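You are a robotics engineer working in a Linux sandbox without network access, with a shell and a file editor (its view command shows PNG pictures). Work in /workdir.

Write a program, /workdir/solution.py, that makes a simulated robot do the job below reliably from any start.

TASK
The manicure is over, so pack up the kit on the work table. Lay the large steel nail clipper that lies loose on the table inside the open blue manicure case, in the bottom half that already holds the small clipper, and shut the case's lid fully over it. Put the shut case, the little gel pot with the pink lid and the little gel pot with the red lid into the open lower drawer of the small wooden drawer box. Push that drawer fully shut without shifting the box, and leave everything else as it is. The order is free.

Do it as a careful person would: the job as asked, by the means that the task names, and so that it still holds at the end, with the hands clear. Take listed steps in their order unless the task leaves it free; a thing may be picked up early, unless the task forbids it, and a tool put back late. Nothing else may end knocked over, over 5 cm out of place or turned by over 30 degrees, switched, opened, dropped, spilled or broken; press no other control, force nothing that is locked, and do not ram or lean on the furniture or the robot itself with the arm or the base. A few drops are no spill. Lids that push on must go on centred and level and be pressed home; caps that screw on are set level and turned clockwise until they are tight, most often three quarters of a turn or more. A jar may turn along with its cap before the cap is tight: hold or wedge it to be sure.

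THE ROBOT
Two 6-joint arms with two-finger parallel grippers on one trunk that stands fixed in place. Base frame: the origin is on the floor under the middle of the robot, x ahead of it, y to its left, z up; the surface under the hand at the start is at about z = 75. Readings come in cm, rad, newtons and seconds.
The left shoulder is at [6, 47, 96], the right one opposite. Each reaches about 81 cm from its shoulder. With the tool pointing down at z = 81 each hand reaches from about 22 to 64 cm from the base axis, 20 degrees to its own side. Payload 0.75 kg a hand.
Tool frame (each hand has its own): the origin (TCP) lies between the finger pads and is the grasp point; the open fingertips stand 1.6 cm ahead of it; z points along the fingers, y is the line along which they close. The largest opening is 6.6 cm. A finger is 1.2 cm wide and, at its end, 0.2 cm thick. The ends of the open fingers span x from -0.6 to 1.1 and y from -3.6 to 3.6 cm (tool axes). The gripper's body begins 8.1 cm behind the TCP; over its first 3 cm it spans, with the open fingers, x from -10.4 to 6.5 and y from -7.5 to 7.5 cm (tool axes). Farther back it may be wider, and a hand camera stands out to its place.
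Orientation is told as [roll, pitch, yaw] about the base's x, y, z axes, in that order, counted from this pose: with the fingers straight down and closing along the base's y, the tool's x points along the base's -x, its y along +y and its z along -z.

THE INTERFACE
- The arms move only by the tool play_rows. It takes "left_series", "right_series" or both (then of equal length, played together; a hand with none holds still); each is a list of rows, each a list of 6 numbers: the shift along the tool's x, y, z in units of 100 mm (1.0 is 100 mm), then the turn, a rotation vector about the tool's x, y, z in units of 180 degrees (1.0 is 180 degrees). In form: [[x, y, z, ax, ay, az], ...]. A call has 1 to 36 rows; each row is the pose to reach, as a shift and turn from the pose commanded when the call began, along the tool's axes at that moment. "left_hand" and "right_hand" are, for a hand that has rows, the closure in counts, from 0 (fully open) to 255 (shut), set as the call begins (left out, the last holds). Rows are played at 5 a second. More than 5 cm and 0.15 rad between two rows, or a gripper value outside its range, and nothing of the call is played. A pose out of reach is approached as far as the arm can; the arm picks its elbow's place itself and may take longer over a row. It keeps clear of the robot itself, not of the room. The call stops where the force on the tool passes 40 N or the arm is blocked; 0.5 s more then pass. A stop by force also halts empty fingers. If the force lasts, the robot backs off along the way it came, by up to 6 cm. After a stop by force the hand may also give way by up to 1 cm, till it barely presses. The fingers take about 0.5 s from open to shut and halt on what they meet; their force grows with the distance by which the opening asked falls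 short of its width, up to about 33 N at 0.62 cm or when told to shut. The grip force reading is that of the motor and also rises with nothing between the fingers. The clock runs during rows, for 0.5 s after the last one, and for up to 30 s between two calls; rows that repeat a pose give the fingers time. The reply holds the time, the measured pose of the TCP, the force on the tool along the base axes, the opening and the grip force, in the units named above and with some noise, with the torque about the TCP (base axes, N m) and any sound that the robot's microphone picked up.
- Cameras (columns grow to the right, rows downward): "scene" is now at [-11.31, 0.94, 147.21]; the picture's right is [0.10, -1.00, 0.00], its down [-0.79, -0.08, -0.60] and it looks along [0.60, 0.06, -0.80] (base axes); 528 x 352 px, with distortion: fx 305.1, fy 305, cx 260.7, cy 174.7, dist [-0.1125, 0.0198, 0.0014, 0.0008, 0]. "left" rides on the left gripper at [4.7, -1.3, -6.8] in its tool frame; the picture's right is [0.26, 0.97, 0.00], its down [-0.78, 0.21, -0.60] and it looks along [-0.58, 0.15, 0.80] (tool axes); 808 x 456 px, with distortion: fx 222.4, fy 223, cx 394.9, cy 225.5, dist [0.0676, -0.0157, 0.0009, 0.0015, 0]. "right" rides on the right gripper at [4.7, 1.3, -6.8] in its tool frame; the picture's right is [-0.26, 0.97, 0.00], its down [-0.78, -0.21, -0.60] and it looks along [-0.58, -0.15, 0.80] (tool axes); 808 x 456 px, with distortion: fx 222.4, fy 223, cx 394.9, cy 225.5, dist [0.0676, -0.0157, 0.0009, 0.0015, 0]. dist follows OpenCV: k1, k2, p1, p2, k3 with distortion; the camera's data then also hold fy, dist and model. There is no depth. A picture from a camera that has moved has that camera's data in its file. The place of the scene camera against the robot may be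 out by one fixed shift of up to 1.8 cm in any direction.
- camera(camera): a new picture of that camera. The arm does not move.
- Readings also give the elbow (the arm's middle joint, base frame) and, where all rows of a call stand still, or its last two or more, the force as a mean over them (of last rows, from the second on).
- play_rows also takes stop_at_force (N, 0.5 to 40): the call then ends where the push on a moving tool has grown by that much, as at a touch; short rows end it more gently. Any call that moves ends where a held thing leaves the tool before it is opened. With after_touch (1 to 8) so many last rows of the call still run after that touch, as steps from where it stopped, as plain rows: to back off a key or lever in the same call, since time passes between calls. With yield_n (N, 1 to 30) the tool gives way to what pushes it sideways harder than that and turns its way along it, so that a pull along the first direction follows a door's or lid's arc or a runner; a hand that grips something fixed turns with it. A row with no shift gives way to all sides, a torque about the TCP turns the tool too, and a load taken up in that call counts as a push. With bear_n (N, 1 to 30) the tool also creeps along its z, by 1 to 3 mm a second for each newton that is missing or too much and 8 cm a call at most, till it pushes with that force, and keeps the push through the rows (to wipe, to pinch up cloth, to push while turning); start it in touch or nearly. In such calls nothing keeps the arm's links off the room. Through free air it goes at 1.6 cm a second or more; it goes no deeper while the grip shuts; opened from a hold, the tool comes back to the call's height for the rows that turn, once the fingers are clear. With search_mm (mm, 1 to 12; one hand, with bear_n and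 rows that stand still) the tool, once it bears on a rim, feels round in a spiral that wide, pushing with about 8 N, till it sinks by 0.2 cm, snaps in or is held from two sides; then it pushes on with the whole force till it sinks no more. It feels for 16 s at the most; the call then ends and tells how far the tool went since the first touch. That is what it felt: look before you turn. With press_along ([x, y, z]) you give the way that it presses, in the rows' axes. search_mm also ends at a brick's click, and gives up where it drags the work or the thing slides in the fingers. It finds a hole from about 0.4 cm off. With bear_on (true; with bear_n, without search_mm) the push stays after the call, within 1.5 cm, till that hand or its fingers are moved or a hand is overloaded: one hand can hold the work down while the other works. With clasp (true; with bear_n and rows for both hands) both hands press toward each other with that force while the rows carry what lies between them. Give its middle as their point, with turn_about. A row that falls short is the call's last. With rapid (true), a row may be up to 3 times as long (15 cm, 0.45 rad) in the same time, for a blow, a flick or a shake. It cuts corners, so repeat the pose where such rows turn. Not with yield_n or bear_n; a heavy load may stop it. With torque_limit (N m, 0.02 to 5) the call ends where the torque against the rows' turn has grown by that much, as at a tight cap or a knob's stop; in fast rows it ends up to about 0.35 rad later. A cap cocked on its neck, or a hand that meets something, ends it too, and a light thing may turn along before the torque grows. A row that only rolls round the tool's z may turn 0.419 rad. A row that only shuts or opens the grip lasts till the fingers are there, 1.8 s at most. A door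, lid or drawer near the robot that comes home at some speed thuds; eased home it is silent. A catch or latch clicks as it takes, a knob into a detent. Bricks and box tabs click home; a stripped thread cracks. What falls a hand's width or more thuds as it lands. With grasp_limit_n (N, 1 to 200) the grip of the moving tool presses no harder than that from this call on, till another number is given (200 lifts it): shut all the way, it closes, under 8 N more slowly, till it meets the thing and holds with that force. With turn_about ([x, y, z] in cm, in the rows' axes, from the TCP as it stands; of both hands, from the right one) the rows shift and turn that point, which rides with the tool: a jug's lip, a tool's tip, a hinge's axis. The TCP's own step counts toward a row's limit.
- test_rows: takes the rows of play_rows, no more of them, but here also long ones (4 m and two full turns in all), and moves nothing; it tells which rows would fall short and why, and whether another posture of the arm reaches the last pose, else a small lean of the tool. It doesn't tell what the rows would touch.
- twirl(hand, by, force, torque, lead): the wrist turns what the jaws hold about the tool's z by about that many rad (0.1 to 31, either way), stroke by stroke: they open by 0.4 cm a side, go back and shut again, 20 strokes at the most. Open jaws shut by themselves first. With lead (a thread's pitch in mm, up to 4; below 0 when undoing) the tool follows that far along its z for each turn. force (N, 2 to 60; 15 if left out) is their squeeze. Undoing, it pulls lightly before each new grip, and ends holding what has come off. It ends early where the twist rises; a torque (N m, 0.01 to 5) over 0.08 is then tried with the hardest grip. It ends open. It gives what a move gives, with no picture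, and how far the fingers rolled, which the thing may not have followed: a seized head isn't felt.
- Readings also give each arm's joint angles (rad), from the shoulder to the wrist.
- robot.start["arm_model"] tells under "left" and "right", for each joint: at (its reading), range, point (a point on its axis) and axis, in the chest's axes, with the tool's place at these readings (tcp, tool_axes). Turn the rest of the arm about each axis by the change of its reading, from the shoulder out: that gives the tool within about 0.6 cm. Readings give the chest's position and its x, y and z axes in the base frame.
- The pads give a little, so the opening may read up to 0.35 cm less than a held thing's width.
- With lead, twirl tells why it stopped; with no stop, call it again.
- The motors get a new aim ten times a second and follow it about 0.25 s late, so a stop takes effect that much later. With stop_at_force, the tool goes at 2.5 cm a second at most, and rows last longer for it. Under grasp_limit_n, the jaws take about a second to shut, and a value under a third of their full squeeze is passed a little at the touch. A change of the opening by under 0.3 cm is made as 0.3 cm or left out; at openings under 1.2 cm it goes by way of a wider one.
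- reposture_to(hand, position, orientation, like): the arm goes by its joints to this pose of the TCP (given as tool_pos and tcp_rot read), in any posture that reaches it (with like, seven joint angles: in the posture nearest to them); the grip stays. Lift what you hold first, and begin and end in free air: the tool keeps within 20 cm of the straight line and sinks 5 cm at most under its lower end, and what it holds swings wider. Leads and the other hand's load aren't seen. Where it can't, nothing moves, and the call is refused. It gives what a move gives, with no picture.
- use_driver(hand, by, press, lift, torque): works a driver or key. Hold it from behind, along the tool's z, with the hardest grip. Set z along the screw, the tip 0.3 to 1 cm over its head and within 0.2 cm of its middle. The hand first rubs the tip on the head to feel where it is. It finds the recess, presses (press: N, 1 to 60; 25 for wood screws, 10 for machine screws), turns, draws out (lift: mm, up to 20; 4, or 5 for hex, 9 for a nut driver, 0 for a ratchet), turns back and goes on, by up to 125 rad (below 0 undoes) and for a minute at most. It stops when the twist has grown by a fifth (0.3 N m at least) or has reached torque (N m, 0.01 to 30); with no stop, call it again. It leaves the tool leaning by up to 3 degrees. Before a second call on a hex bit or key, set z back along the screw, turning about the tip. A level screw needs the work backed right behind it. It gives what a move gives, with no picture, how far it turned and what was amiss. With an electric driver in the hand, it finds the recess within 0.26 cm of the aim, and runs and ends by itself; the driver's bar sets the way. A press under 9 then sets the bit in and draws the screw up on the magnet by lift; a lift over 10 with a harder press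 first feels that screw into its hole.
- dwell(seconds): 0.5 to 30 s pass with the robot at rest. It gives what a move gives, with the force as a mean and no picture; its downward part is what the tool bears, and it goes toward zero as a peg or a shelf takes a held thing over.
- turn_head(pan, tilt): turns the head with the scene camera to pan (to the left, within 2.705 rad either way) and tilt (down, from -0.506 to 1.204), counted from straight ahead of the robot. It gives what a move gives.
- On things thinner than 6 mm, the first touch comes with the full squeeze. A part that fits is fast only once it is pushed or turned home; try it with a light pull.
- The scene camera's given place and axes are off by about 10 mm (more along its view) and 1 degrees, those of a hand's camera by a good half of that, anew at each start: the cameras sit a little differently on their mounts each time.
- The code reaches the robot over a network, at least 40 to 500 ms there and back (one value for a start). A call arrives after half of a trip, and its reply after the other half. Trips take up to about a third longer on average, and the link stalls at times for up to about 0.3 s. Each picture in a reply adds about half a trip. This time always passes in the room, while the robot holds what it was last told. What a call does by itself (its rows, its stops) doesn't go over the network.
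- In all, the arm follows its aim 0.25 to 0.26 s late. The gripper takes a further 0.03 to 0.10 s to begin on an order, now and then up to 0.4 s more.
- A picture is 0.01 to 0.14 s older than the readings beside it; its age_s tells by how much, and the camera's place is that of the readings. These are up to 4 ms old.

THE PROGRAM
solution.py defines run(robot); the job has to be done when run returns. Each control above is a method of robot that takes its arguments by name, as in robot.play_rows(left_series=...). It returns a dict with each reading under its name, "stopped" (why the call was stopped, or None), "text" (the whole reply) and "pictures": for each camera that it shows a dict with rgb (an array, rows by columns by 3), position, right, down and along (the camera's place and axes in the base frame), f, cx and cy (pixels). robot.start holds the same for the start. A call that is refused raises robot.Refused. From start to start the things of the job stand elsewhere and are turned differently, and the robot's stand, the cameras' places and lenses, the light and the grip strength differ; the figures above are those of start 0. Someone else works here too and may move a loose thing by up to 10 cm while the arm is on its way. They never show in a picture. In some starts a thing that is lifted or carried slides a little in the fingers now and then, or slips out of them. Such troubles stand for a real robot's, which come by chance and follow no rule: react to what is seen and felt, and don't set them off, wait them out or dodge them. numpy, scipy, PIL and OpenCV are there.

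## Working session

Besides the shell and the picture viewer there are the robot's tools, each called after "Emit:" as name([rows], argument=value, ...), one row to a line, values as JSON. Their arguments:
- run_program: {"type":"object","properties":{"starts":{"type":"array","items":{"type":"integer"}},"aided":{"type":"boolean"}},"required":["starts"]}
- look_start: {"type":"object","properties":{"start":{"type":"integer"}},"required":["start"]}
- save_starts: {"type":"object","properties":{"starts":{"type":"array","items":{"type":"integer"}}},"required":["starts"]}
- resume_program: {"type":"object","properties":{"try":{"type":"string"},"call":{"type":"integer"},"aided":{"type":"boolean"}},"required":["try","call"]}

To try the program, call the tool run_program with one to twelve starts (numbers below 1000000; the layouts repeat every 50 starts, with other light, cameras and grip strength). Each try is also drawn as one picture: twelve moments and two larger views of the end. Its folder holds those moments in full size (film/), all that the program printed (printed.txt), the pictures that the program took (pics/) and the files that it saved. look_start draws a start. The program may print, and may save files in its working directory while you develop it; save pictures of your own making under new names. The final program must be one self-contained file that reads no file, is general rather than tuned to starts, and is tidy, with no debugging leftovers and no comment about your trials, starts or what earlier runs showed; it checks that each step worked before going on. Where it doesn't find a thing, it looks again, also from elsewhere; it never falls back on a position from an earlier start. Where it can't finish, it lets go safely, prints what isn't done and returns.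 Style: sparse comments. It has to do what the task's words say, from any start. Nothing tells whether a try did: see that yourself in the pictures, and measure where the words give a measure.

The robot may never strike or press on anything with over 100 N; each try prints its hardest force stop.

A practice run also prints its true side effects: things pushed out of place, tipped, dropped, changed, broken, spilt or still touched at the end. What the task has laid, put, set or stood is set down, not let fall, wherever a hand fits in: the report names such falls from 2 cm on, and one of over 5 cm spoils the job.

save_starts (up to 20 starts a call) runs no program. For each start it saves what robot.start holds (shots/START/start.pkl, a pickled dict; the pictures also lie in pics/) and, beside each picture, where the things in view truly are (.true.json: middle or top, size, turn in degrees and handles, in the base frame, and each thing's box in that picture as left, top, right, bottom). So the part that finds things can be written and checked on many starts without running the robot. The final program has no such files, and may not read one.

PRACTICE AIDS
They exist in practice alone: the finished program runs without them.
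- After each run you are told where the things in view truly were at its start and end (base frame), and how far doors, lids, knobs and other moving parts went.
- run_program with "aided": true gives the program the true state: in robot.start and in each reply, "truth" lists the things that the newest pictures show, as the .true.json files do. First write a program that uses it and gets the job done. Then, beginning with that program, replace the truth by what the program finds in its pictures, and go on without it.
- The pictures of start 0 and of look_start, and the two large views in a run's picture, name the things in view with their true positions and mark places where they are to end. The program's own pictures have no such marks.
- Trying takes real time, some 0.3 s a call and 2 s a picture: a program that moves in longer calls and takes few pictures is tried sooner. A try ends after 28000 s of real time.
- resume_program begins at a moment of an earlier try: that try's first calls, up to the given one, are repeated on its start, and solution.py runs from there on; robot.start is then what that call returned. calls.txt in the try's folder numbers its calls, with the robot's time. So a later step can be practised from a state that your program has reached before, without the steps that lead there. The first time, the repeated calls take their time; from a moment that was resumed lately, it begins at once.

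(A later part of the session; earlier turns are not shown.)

```bash
cd /workdir; ls; ls dev dev/src runs; wc -l dev/src/*.py dev/*.py; cat dev/src/10_base.py dev/src/20_arm.py
```

```text
dev
pics
runs
shots
solution.py
start0
dev:
_all.py
a.png
base0.py
build.sh
err.pkl
harness.py
lay.py
lib.py
m0.png
m12.png
m24.png
m36.png
m48.png
mont.py
show.py
src
t1.py
t2.py
t3.py
t4.py
t5.py
t6.py
vis0.py
x1.py
x2.py

dev/src:
10_base.py
20_arm.py
30_view.py
40_case.py
50_small.py

runs:
002_start1
005_start0
006_start0
007_start43
008_start26
008_start34
009_start26
010_start26
   74 dev/src/10_base.py
  154 dev/src/20_arm.py
  149 dev/src/30_view.py
  191 dev/src/40_case.py
   59 dev/src/50_small.py
  581 dev/_all.py
   96 dev/base0.py
   33 dev/harness.py
   15 dev/lay.py
   16 dev/lib.py
   14 dev/mont.py
   14 dev/show.py
   16 dev/t1.py
   16 dev/t2.py
   45 dev/t3.py
   58 dev/t4.py
   16 dev/t5.py
   17 dev/t6.py
   78 dev/vis0.py
   46 dev/x1.py
   22 dev/x2.py
 1710 total
"""Pack the manicure kit into the drawer box. Lengths are in cm, angles in rad."""
import copy
from dataclasses import dataclass, replace

import cv2
import numpy as np
from scipy.ndimage import map_coordinates
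from scipy.optimize import least_squares
from scipy.spatial.transform import Rotation

TABLE = 75.0
UP = np.array([0.0, 0.0, 1.0])
DEG = np.pi / 180

# The robot
DOWN = np.diag([-1.0, 1.0, -1.0])
FLANGE = np.array([[0.0, 0.0, 1.0], [0.0, 1.0, 0.0], [-1.0, 0.0, 0.0]])
UPPER_ARM, FOREARM, HAND, ELBOW_BEND = np.hypot(30, 6), 30.0, 20.0, np.arctan2(6, 30)
MAX_OPENING = 6.6
TIP = np.array([0.47, 0.0, 1.6])
FINGER_OUTLINE = np.array([[1.245, 4.0, 0.2], [0.964, 3.324, 1.615], [-0.022, 3.293, 1.551], [-1.032, 3.556, -1.4]])
STAND_EDGE, STAND_TOP = 18.6, 83.5


class Trouble(Exception):
    """A step did not work out."""


def rot_x(a):
    c, s = np.cos(a), np.sin(a)
    return np.array([[1, 0, 0], [0, c, -s], [0, s, c]])


def rot_y(a):
    c, s = np.cos(a), np.sin(a)
    return np.array([[c, 0, s], [0, 1, 0], [-s, 0, c]])


def rot_z(a):
    c, s = np.cos(a), np.sin(a)
    return np.array([[c, -s, 0], [s, c, 0], [0, 0, 1]])


def rot_vec(w):
    return Rotation.from_rotvec(w).as_matrix()


def vec_of(R):
    return Rotation.from_matrix(R).as_rotvec()


def wrap(a, period=2 * np.pi):
    return (a + period / 2) % period - period / 2


def unit(v):
    return v / np.maximum(np.linalg.norm(v, axis=-1, keepdims=True), 1e-9)


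def at(xy, z):
    return np.array([xy[0], xy[1], z])


def heading(a):
    return np.array([np.cos(a), np.sin(a), 0.0])


def pointing(yaw, tilt=0.0):
    """Tool axes with the fingers down, swung by tilt toward the direction yaw."""
    return rot_z(yaw) @ rot_y(-tilt) @ DOWN


def tcp_for(tip, R):
    return tip - R @ TIP
class Arm:
    """One arm, with its joints' dead band fed forward and its pose error taken out."""

    def __init__(self, robot, side):
        self.robot, self.side = robot, side
        self.sign = 1 if side == "right" else -1
        self.shoulder = np.array([6.0, -47.0 * self.sign, 96.0])
        self.reply = robot.start
        self.command = self.read_pose()
        self.band = np.array([[-4, -3, -10, -2, -5, -5], [4, 36, 11, 2, 8, 4]]) / 1000
        self.error = np.array([0.0, 0.0, -0.3])
        self.error_spread = np.array([0.05, 0.05, 0.5])
        self.mount = None

    def forward(self, q):
        base = rot_z(self.sign * q[0])
        fore = base @ rot_y(q[1] + q[2] - np.pi / 2)
        wrist = self.shoulder + base @ rot_y(q[1] + ELBOW_BEND) @ UP * UPPER_ARM + fore[:, 0] * FOREARM
        R = fore @ rot_x(self.sign * q[3]) @ rot_y(q[4]) @ rot_x(self.sign * q[5]) @ FLANGE
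        return wrist + R[:, 2] * HAND, R

    def inverse(self, p, R):
        w = p - R[:, 2] * HAND - self.shoulder
        d = np.clip(np.linalg.norm(w), 5, UPPER_ARM + FOREARM - 1e-3)
        lift = np.arccos((UPPER_ARM ** 2 + d * d - FOREARM ** 2) / (2 * UPPER_ARM * d))
        elbow = np.pi + ELBOW_BEND - np.arccos((UPPER_ARM ** 2 + FOREARM ** 2 - d * d) / (2 * UPPER_ARM * FOREARM))
        turn, pitch = np.arctan2(w[1], w[0]), np.arctan2(np.hypot(w[0], w[1]), w[2]) - lift - ELBOW_BEND
        M = (rot_z(turn) @ rot_y(pitch + elbow - np.pi / 2)).T @ R @ FLANGE.T
        return np.array([self.sign * turn, pitch, elbow, self.sign * np.arctan2(M[1, 0], -M[2, 0]),
                         np.arccos(np.clip(M[0, 0], -1, 1)), self.sign * np.arctan2(M[0, 1], M[0, 2])])

    def bearing(self, p):
        return np.arctan2(p[1] - self.shoulder[1], p[0] - self.shoulder[0])

    def read_pose(self):
        angles = self.reply[self.side + "_tcp_rot"]
        return np.array(self.reply[self.side + "_tool_pos"]), Rotation.from_euler("xyz", angles).as_matrix() @ DOWN

    def lean(self, p):
        return rot_vec(rot_z(self.bearing(p)) @ at(self.error, 0.0))

    def pose(self):
        p, R = self.read_pose()
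        return p + self.error[2] * UP, self.lean(p) @ R

    def tip(self):
        p, R = self.pose()
        return p + R @ TIP

    def joints_for(self, p, R):
        return self.inverse(p - self.error[2] * UP, self.lean(p).T @ R)

    def opening(self):
        return self.reply[self.side + "_opening"]

    def play(self, poses, opening=None, **options):
        if opening is not None:
            options[self.side + "_hand"] = int(round(255 * np.clip(1 - opening / MAX_OPENING, 0, 1)))
        for first in range(0, len(poses), 36):
            p0, R0 = self.command
            part = poses[first:first + 36]
            rows = [[*map(float, R0.T @ (p - p0) / 10), *map(float, vec_of(R0.T @ R) / np.pi)] for p, R in part]
            self.reply = self.robot.play_rows(**{self.side + "_series": rows}, **options)
            self.command = part[-1]
            if "commanded pose is now the measured" in self.reply["text"]:
                self.command = self.read_pose()
            if self.reply["stopped"]:
                return False
        return True

    def line(self, start, goal, step):
        """Joint angles along a straight line of the TCP, easing in at its end."""
        (p0, R0), (p1, R1) = self.forward(start), self.forward(goal)
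        n = int(np.ceil(max(np.linalg.norm(p1 - p0) / step, np.abs(goal - start)[3:].max() / 0.12, 1)))
        shares = np.arange(1, n + 1) / n
        if np.linalg.norm(p1 - p0) > 1.2 * n:
            shares = np.r_[shares[:-1], 1 - 0.4 / n, 1 - 0.1 / n, 1]
        swing = np.cross(R0[:, 2], R1[:, 2])
        swing = unit(swing) * np.arctan2(np.linalg.norm(swing), R0[:, 2] @ R1[:, 2])
        path = [self.inverse(p0 + t * (p1 - p0), rot_vec(t * swing) @ R0) for t in shares]
        for t, q in zip(shares, path):
            q[5] = start[5] + t * (goal[5] - start[5])
        return path

    def follow(self, waypoints, step=3.0, opening=None, free=True, hold=0, **options):
        """Move through true poses (p, R). Free moves also refresh the dead band."""
        path = [self.inverse(*self.read_pose())]
        for p, R in waypoints:
            path += self.line(path[-1], self.joints_for(p, R), step)
        low, high = self.band
        lag = np.clip(wrap(path[0] - self.inverse(*self.command)), low, high)
        run, poses, (p0, R0) = np.zeros(6), [], self.command
        for before, q in zip(path, path[1:]):
            d = q - before
            run = np.where(run * d > 0, run + d, np.where(np.abs(d) > 1e-4, d, run))
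            lag = lag + np.clip(np.abs(run) / 0.0015, 0, 1) * (np.where(run > 0, low, high) - lag)
            p, R = self.forward(q - lag)
            w = vec_of(R0.T @ R)
            n = int(np.ceil(max(np.linalg.norm(p - p0) / 4.9, np.linalg.norm(w) / 0.147, 1e-9)))
            poses += [(p0 + (p - p0) * k / n, R0 @ rot_vec(w * k / n)) for k in range(1, n + 1)]
            p0, R0 = p, R
        if not self.play(poses + poses[-1:] * hold, opening, **options):
            return False
        seen = wrap(self.inverse(*self.read_pose()) - self.inverse(*self.command))
        if free and np.abs(seen).max() < 0.09:
            gain = np.clip(np.abs(run) / 0.004, 0, 0.75)
            self.band = self.band + gain * np.array([run > 0, run < 0]) * (seen - self.band)
        return True

    def move(self, p, R, **options):
        return self.follow([(p, R)], **options)

    def settle(self, p, R, within=0.15, height=0.4, **options):
        for _ in range(5):
            if not self.move(p, R, **options):
                return False
            miss = self.pose()[0] - p
            if np.linalg.norm(miss[:2]) < within and abs(miss[2]) < height:
                break
        return True

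    def grip(self, opening, rows=3):
        self.play([self.command] * rows, opening)
        return self.opening()

    def reposture(self, p, R):
        """Go by the joints, which also makes the commanded pose known exactly."""
        angles = Rotation.from_matrix(R @ DOWN).as_euler("xyz")
        self.reply = self.robot.reposture_to(hand=self.side, position=p.tolist(), orientation=angles.tolist(),
                                             like=np.insert(self.inverse(p, R), 2, 0).tolist())
        self.command = self.read_pose() if self.reply["stopped"] else (p, R)

    def picture(self):
        return self.robot.camera(camera=self.side)["pictures"][self.side]

    def view(self, picture):
        """The picture's camera, put where it truly is as far as is known."""
        view = View(picture)
        place, axes = nominal_mount(self.sign)
        R = view.R @ axes.T
        p = view.t - R @ place
        view.tcp, view.tool = p + self.error[2] * UP, self.lean(p) @ R
        view.t, view.R = view.tcp + view.tool @ self.mount[0], view.tool @ self.mount[1]
        view.spread = np.r_[self.error_spread]
        view.opening = self.opening()
        return view

    def look(self):
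        return self.view(self.picture())

    def learn(self, view, fix):
        """Take over the lean and height that a fitted model gave for this view."""
        self.error = self.error + at(rot_z(-self.bearing(view.tcp)) @ at(fix, 0.0), fix[2])
        self.error_spread = np.array([0.012, 0.012, 0.2])
```

```bash
cd /workdir; cat dev/src/30_view.py dev/src/40_case.py
```

```text
class View:
    """A picture with its camera."""

    def __init__(self, picture):
        self.rgb = np.asarray(picture["rgb"])
        self.t = np.array(picture["position"], float)
        u, _, v = np.linalg.svd(np.column_stack([picture["right"], picture["down"], picture["along"]]))
        self.R = u @ v
        self.f = np.array([picture["f"], picture.get("fy", picture["f"])])
        self.c = np.array([picture["cx"], picture["cy"]])
        self.dist = np.array(picture.get("dist", np.zeros(5)))
        self.tcp, self.tool, self.opening = self.t, None, None
        self.spread = np.array([0.015, 0.015, 0.8])
        self.smooth = cv2.GaussianBlur(self.rgb.astype(np.float32), (0, 0), 0.7)

    def shifted(self, turn, shift):
        view, Q = copy.copy(self), rot_vec(turn)
        view.R, view.t, view.tcp = Q @ self.R, self.tcp + Q @ (self.t - self.tcp) + shift, self.tcp + shift
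        view.tool = None if self.tool is None else Q @ self.tool
        return view

    def fixed(self, fix):
        return self.shifted(at(fix, 0.0), fix[2] * UP)

    def lens(self, x, y):
        k1, k2, p1, p2 = self.dist[:4]
        r = np.minimum(x * x + y * y, 4.2)
        return 1 + k1 * r + k2 * r * r, 2 * p1 * x * y + p2 * (r + 2 * x * x), p1 * (r + 2 * y * y) + 2 * p2 * x * y

    def project(self, points):
        X = (points - self.t) @ self.R
        z = np.maximum(X[..., 2], 0.05)
        x, y = X[..., 0] / z, X[..., 1] / z
        k, dx, dy = self.lens(x, y)
        return np.stack([x * k + dx, y * k + dy], -1) * self.f + self.c

    def rays(self, uv):
        m = (np.asarray(uv, float) - self.c) / self.f
        x, y = m[..., 0], m[..., 1]
        for _ in range(10):
            k, dx, dy = self.lens(x, y)
            x, y = (m[..., 0] - dx) / k, (m[..., 1] - dy) / k
        return np.stack([x, y, np.ones_like(x)], -1) @ self.R.T

    def on_level(self, uv, z):
        rays = self.rays(uv)
        return self.t + rays * ((z - self.t[2]) / np.minimum(rays[..., 2], -1e-3))[..., None]

    def scale(self, points):
        """Pixels to a centimetre at these points."""
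        return self.f[0] / np.maximum((points - self.t) @ self.R[:, 2], 1.0)

    def shows(self, points, margin=0.0):
        """Whether points lie in the picture and not behind the hand's own fingers."""
        uv = self.project(points)
        inside = (uv > 2).all(-1) & (uv < np.array(self.rgb.shape[1::-1]) - 3).all(-1) & ((points - self.t) @ self.R[:, 2] > 1)
        if self.tool is None:
            return inside
        eye, X = (self.t - self.tcp) @ self.tool, (points - self.tcp) @ self.tool
        for z in np.arange(1.6, -4.5, -0.4):
            back = 1.6 - z
            cut = eye + (X - eye) * ((z - eye[2]) / np.maximum(X[..., 2] - eye[2], 1e-3))[..., None]
            across = np.abs(cut[..., 1]) - self.opening / 2
            inside &= ~((X[..., 2] > z) & (across > -0.08 - margin) & (across < 0.3 + 0.5 * back + margin)
                        & (cut[..., 0] > -0.1 - 0.36 * back - margin) & (cut[..., 0] < 1.05 + 0.2 * back + margin))
        return inside

    def normals(self, points, tangents):
        uv = self.project(points)
        along = unit(self.project(points + 0.05 * tangents) - uv)
        return uv, np.column_stack([along[:, 1], -along[:, 0]])

    def table_colour(self):
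        pixels = self.smooth[::4, ::4].reshape(-1, 3)
        r, g, b = pixels.T
        wood = (r > 1.2 * g) & (g > 1.15 * b) & (r > 45)
        return np.median(pixels[wood], axis=0) if wood.sum() > 200 else np.array([140.0, 80.0, 45.0])


def sample(image, uv):
    return map_coordinates(image, [uv[..., 1], uv[..., 0]], order=1, mode="nearest")


def peak(offsets, response):
    i = np.clip(response.argmax(1), 1, len(offsets) - 2)
    a, b, c = (response[np.arange(len(i)), i + k] for k in (-1, 0, 1))
    return offsets[i] + np.clip((a - c) / np.minimum(2 * (a - 2 * b + c), -1e-9), -1, 1) * (offsets[1] - offsets[0]), b


def profile(image, uv, normals, offsets):
    return sample(image, uv[:, None] + offsets[..., None] * normals[:, None])


def find_steps(image, uv, normals, reach):
    """Offset and size of the steepest rise of the image along each normal."""
    offsets = np.arange(-reach, reach + 0.01, 0.5)
    return peak(offsets, profile(image, uv, normals, offsets + 1) - profile(image, uv, normals, offsets - 1))


def find_ridges(image, uv, normals, widths, reach):
    """Offset and height of the best bright line of the given width along each normal."""
    offsets = np.linspace(-reach, reach, 33)
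    taps = ((-1, -0.5), (-0.3, 1 / 3), (0, 1 / 3), (0.3, 1 / 3), (1, -0.5))
    return peak(offsets, sum(k * profile(image, uv, normals, offsets + o * widths[:, None]) for o, k in taps))


def polyline(corners, spacing, trim=0.0):
    points, tangents = [], []
    for a, b in zip(corners, corners[1:]):
        length = np.linalg.norm(b - a)
        for s in np.linspace(trim, length - trim, max(2, int(length / spacing))):
            points.append(a + unit(b - a) * s)
            tangents.append(unit(b - a))
    return np.array(points), np.array(tangents)


def nominal_mount(sign):
    along, right = unit(np.array([-0.5772, -0.1535 * sign, 0.802])), np.array([-0.2565 * sign, 0.9665, 0.0])
    right = unit(right - along * (along @ right))
    return np.array([4.73, 1.26 * sign, -6.76]), np.column_stack([right, np.cross(along, right), along])


def find_mount(pictures, sign):
    """Where the hand camera sits in the tool frame, from the outline of the open fingers."""
    view = View(pictures[0])
    view.t, view.R = nominal_mount(sign)
    view.tcp = view.t
    red = np.max([np.asarray(p["rgb"])[..., 0] for p in pictures], axis=0).astype(np.float32)
    image = np.minimum(cv2.GaussianBlur(red, (0, 0), 0.8), 0.8 * view.table_colour()[0])
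    image /= image.max()
    outlines = [polyline(FINGER_OUTLINE * [1, 1, 1], 0.2, 0.12), polyline((FINGER_OUTLINE * [1, -1, 1])[::-1], 0.2, 0.12)]
    points, tangents = (np.vstack(part) for part in zip(*outlines))
    tangents = -tangents
    shifts = np.mgrid[-1.5:1.51:0.125, -1.2:1.21:0.12, -1.8:1.81:0.2].reshape(3, -1).T
    normals, uv = view.normals(points, tangents)[1], view.project(points - shifts[:, None])
    contrast = np.clip(sample(image, uv + 3 * normals) - sample(image, uv - 3 * normals), -0.35, 0.35).mean(1)
    x = np.r_[shifts[contrast.argmax()], 0, 0, 0]
    for reach in (5, 3, 3):
        uv, normals = view.shifted(x[3:], x[:3]).normals(points, tangents)
        offset, size = find_steps(image, uv, normals, reach)
        found, weight = uv + offset[:, None] * normals, np.clip(size / 0.15, 0, 1)

        def misfit(x):
            gap = ((view.shifted(x[3:], x[:3]).project(points) - found) * normals).sum(1)
            return np.r_[gap * weight / 0.5, x[:3] / 0.5, x[3:] / 0.008]

        x = least_squares(misfit, x, loss="soft_l1").x
    best = view.shifted(x[3:], x[:3])
    return (best.t, best.R), np.mean((np.abs(offset) < 1) & (weight > 0.5))
CASE_HALF = np.array([5.25, 3.0])
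HINGE = np.array([0.0, 3.1, 0.0])


def rounded_outline(half_x, half_y, radius, spacing):
    """Points and outward normals round a rectangle with round corners."""
    points, normals = [], []
    for k, (sx, sy) in enumerate(((1, 1), (-1, 1), (-1, -1), (1, -1))):
        corner = np.array([sx * (half_x - radius), sy * (half_y - radius), 0.0])
        for a in np.linspace(0, np.pi / 2, max(2, round(1.57 * radius / spacing)), endpoint=False) + k * np.pi / 2:
            points.append(corner + radius * heading(a))
            normals.append(heading(a))
        n, length = heading((k + 1) * np.pi / 2), 2 * ((half_x, half_y)[k % 2] - radius)
        for s in np.linspace(0, length, max(1, round(length / spacing)), endpoint=False):
            points.append(corner + radius * n + s * np.cross(UP, n))
            normals.append(n)
    return np.array(points), np.array(normals)


RIM, RIM_NORMALS = rounded_outline(5.05, 2.81, 1.15, 0.35)
LINING = np.array([[x, y, 0.0] for x in (-3.8, -1.3, 1.3, 3.8) for y in (-1.7, 0.0, 1.7)])


@dataclass
class Case:
    """Its frame lies in the joint between the halves, with y toward the hinge."""
    xy: np.ndarray
    yaw: float
    lid: float = 92 * DEG
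    rock: float = 3.6 * DEG
    floor: float = TABLE
    score: float = 0.0

    def axes(self):
        return rot_z(self.yaw) @ rot_x(-self.rock)

    def origin(self):
        return at(self.xy, self.floor + 1.0 + 2.8 * abs(np.sin(self.rock)))

    def world(self, points):
        return np.asarray(points) @ self.axes().T + self.origin()

    def local(self, points):
        return (points - self.origin()) @ self.axes()

    def on_lid(self, points):
        return (np.asarray(points) - HINGE) @ rot_x(-self.lid).T + HINGE

    def rims(self):
        along = np.cross(UP, RIM_NORMALS)
        points = np.vstack([RIM - 0.2 * UP, self.on_lid(RIM + 0.15 * UP)])
        return self.world(points), np.vstack([along, along @ rot_x(-self.lid).T]) @ self.axes().T

    def rims_in_sight(self, eye):
        """Which rim points neither the lid hides nor the hinge blurs."""
        Q = rot_x(-self.lid)
        e, p = (self.local(eye) - HINGE) @ Q + HINGE, (RIM - 0.2 * UP - HINGE) @ Q + HINGE
        bottom, lid = (RIM[:, 1] < 2.6) | (np.abs(RIM[:, 0]) > 3.2), RIM[:, 1] < 1.6
        for z in (0.0, 0.9):
            share = (z - e[2]) / (p[:, 2] - e[2] + 1e-9)
            cut = e + (p - e) * share[:, None]
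            bottom &= ~((share > 0) & (share < 1) & (np.abs(cut[:, :2]) < CASE_HALF + 0.1).all(1))
        if e[2] > -2:
            facing = (unit(e - RIM) * RIM_NORMALS).sum(1)
            lid &= facing > (0.85 if e[2] > 1 else 0.3)
        return np.r_[bottom, lid]


def metal_image(view):
    return np.minimum(view.smooth.min(2) / view.table_colour()[0], 0.85)


def fit_open_case(view, guess, metal=None):
    """Refine a case by its bright rims. Gives it and the lean and height that the view lacks."""
    metal = metal_image(view) if metal is None else metal
    start = np.r_[guess.xy, guess.yaw, guess.lid, guess.rock, 0, 0, 0]
    spread = np.r_[5, 5, 1, 8 * DEG, 1.2 * DEG, view.spread]
    x = start.copy()
    for reach in (0.6, 0.4, 0.3, 0.25):
        case, seen = Case(x[:2], *x[2:5]), view.fixed(x[5:])
        points, tangents = case.rims()
        use = case.rims_in_sight(seen.t) & seen.shows(points, 0.1)
        if use.sum() < 25:
            return Case(x[:2], *x[2:5]), x[5:]
        uv, normals = seen.normals(points[use], tangents[use])
        scale = seen.scale(points[use])
        offset, height = find_ridges(metal, uv, normals, np.maximum(0.38 * scale, 2.2), reach * np.median(scale) + 0.7)
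        found, weight = uv + offset[:, None] * normals, np.clip((height - 0.08) / 0.15, 0, 1)
        noise = 0.3 + 0.03 * scale

        def misfit(x):
            gap = ((view.fixed(x[5:]).project(Case(x[:2], *x[2:5]).rims()[0][use]) - found) * normals).sum(1)
            return np.r_[gap * weight / noise, 2 * (x - start) / spread]

        result = least_squares(misfit, x, x_scale=spread, max_nfev=12, loss=robust_head(use.sum()))
        x = result.x
    good = weight * (np.abs(result.fun[:use.sum()]) < 1.8)
    return Case(x[:2], *x[2:5], score=good.sum() / (use.sum() + 20)), x[5:]


def robust_head(count):
    """A Cauchy loss on the first residuals and a plain one on the priors after them."""
    def loss(z):
        rho = np.array([z, np.ones_like(z), np.zeros_like(z)])
        rho[:, :count] = np.log1p(z[:count]), 1 / (1 + z[:count]), -1 / (1 + z[:count]) ** 2
        return rho
    return loss


def find_open_case(view, near, radius, lid=92 * DEG):
    """Search round a place for the open case."""
    metal = metal_image(view)
    pixels = view.scale(at(near, TABLE + 1))
    ridge = cv2.GaussianBlur(metal, (0, 0), 0.2 * pixels) - cv2.GaussianBlur(metal, (0, 0), 0.7 * pixels)
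    ridge = np.clip(ridge / 0.1, -0.5, 1)
    dark = np.clip((0.55 - view.smooth[..., 0] / view.table_colour()[0]) / 0.15, -1, 1)
    shifts = np.mgrid[-radius:radius + 0.01:0.33, -radius:radius + 0.01:0.33, 0:1].reshape(3, -1).T
    centres = at(near, TABLE + 1) + shifts
    shifts = shifts[(cv2.blur(dark, (int(2 * pixels) + 1,) * 2) > -0.5)[tuple(clipped(view, centres).T[::-1])]]
    if not len(shifts):
        return Case(np.array(near[:2]), 0.0), np.zeros(3)
    ranked = []
    for yaw in np.arange(-np.pi, np.pi, 6 * DEG):
        case = Case(np.array(near[:2]), yaw, lid)
        rims = case.rims()[0][case.rims_in_sight(view.t)][::3]
        lining = case.world(np.vstack([LINING - 0.6 * UP, case.on_lid(LINING + 0.7 * UP)]))
        score = sample(ridge, view.project(rims + shifts[:, None])).sum(1)
        score += 0.6 * sample(dark, view.project(lining + shifts[:, None])).sum(1)
        ranked.append((score.max(), yaw, near[:2] + shifts[score.argmax(), :2]))
    picks = []
    for _, yaw, xy in sorted(ranked, key=lambda r: -r[0]):
        if len(picks) < 3 and all(abs(wrap(yaw - p.yaw)) > 20 * DEG for p in picks):
            picks.append(Case(xy, yaw, lid))
    return max((fit_open_case(view, p, metal) for p in picks), key=lambda r: r[0].score)


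def clipped(view, points):
    return np.clip(view.project(points), 0, np.array(view.rgb.shape[1::-1]) - 1).astype(int)


SHELL, SHELL_NORMALS = rounded_outline(*CASE_HALF, 1.35, 0.3)
SHELL_PROFILE = np.array([[0.12, -0.8], [0.0, -0.35], [0.0, 0.35], [0.12, 0.8], [0.3, 1.0]])


def wood_image(view):
    wood = view.table_colour()
    return (view.smooth[..., 0] - view.smooth[..., 2]) / (wood[0] - wood[2])


def shut_outline(case, eye):
    """The shut case's silhouette from eye, in its own frame, leaving out hinge and clasp."""
    edge = SHELL[:, None] - SHELL_NORMALS[:, None] * SHELL_PROFILE[:, :1] + UP * SHELL_PROFILE[:, 1:]
    sight = edge - case.local(eye)
    outward = (sight * SHELL_NORMALS[:, None]).sum(-1) / -sight[..., 2]
    points = edge[np.arange(len(edge)), outward.argmax(1)]
    hinge = (SHELL[:, 1] > 2.5) & (np.abs(SHELL[:, 0]) < 3.3)
    clasp = (SHELL[:, 1] < -2.5) & (np.abs(SHELL[:, 0]) < 1.0)
    return points[~hinge & ~clasp], np.cross(UP, SHELL_NORMALS)[~hinge & ~clasp]


def fit_shut_case(view, guess):
    wood = wood_image(view)
    start = np.r_[guess.xy, guess.yaw, 0, 0, 0]
    spread = np.r_[5, 5, 1, view.spread]
    x = start.copy()

    def make(x):
        return replace(guess, xy=x[:2], yaw=x[2])

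    for reach in (0.7, 0.4, 0.25, 0.2):
        case, seen = make(x), view.fixed(x[3:])
        local, tangents = shut_outline(case, seen.t)
        use = seen.shows(case.world(local), 0.15)
        if use.sum() < 15:
            return replace(case, score=0.0), x[3:]
        points = case.world(local[use])
        uv, normals = seen.normals(points, tangents[use] @ case.axes().T)
        normals *= np.sign(((seen.project(case.world(1.1 * local[use] * [1, 1, 1 / 1.1])) - uv) * normals).sum(1))[:, None]
        scale = seen.scale(points)
        offset, size = find_steps(wood, uv, normals, np.ceil(reach * np.median(scale)))
        found, weight = uv + offset[:, None] * normals, np.clip((size - 0.04) / 0.1, 0, 1)
        noise = 0.3 + 0.04 * scale

        def misfit(x):
            gap = ((view.fixed(x[3:]).project(make(x).world(local[use])) - found) * normals).sum(1)
            return np.r_[gap * weight / noise, 2 * (x - start) / spread]

        result = least_squares(misfit, x, x_scale=spread, max_nfev=12, loss=robust_head(use.sum()))
        x = result.x
    good = weight * (np.abs(result.fun[:use.sum()]) < 1.8)
    return replace(make(x), score=good.sum() / (use.sum() + 8)), x[3:]
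```

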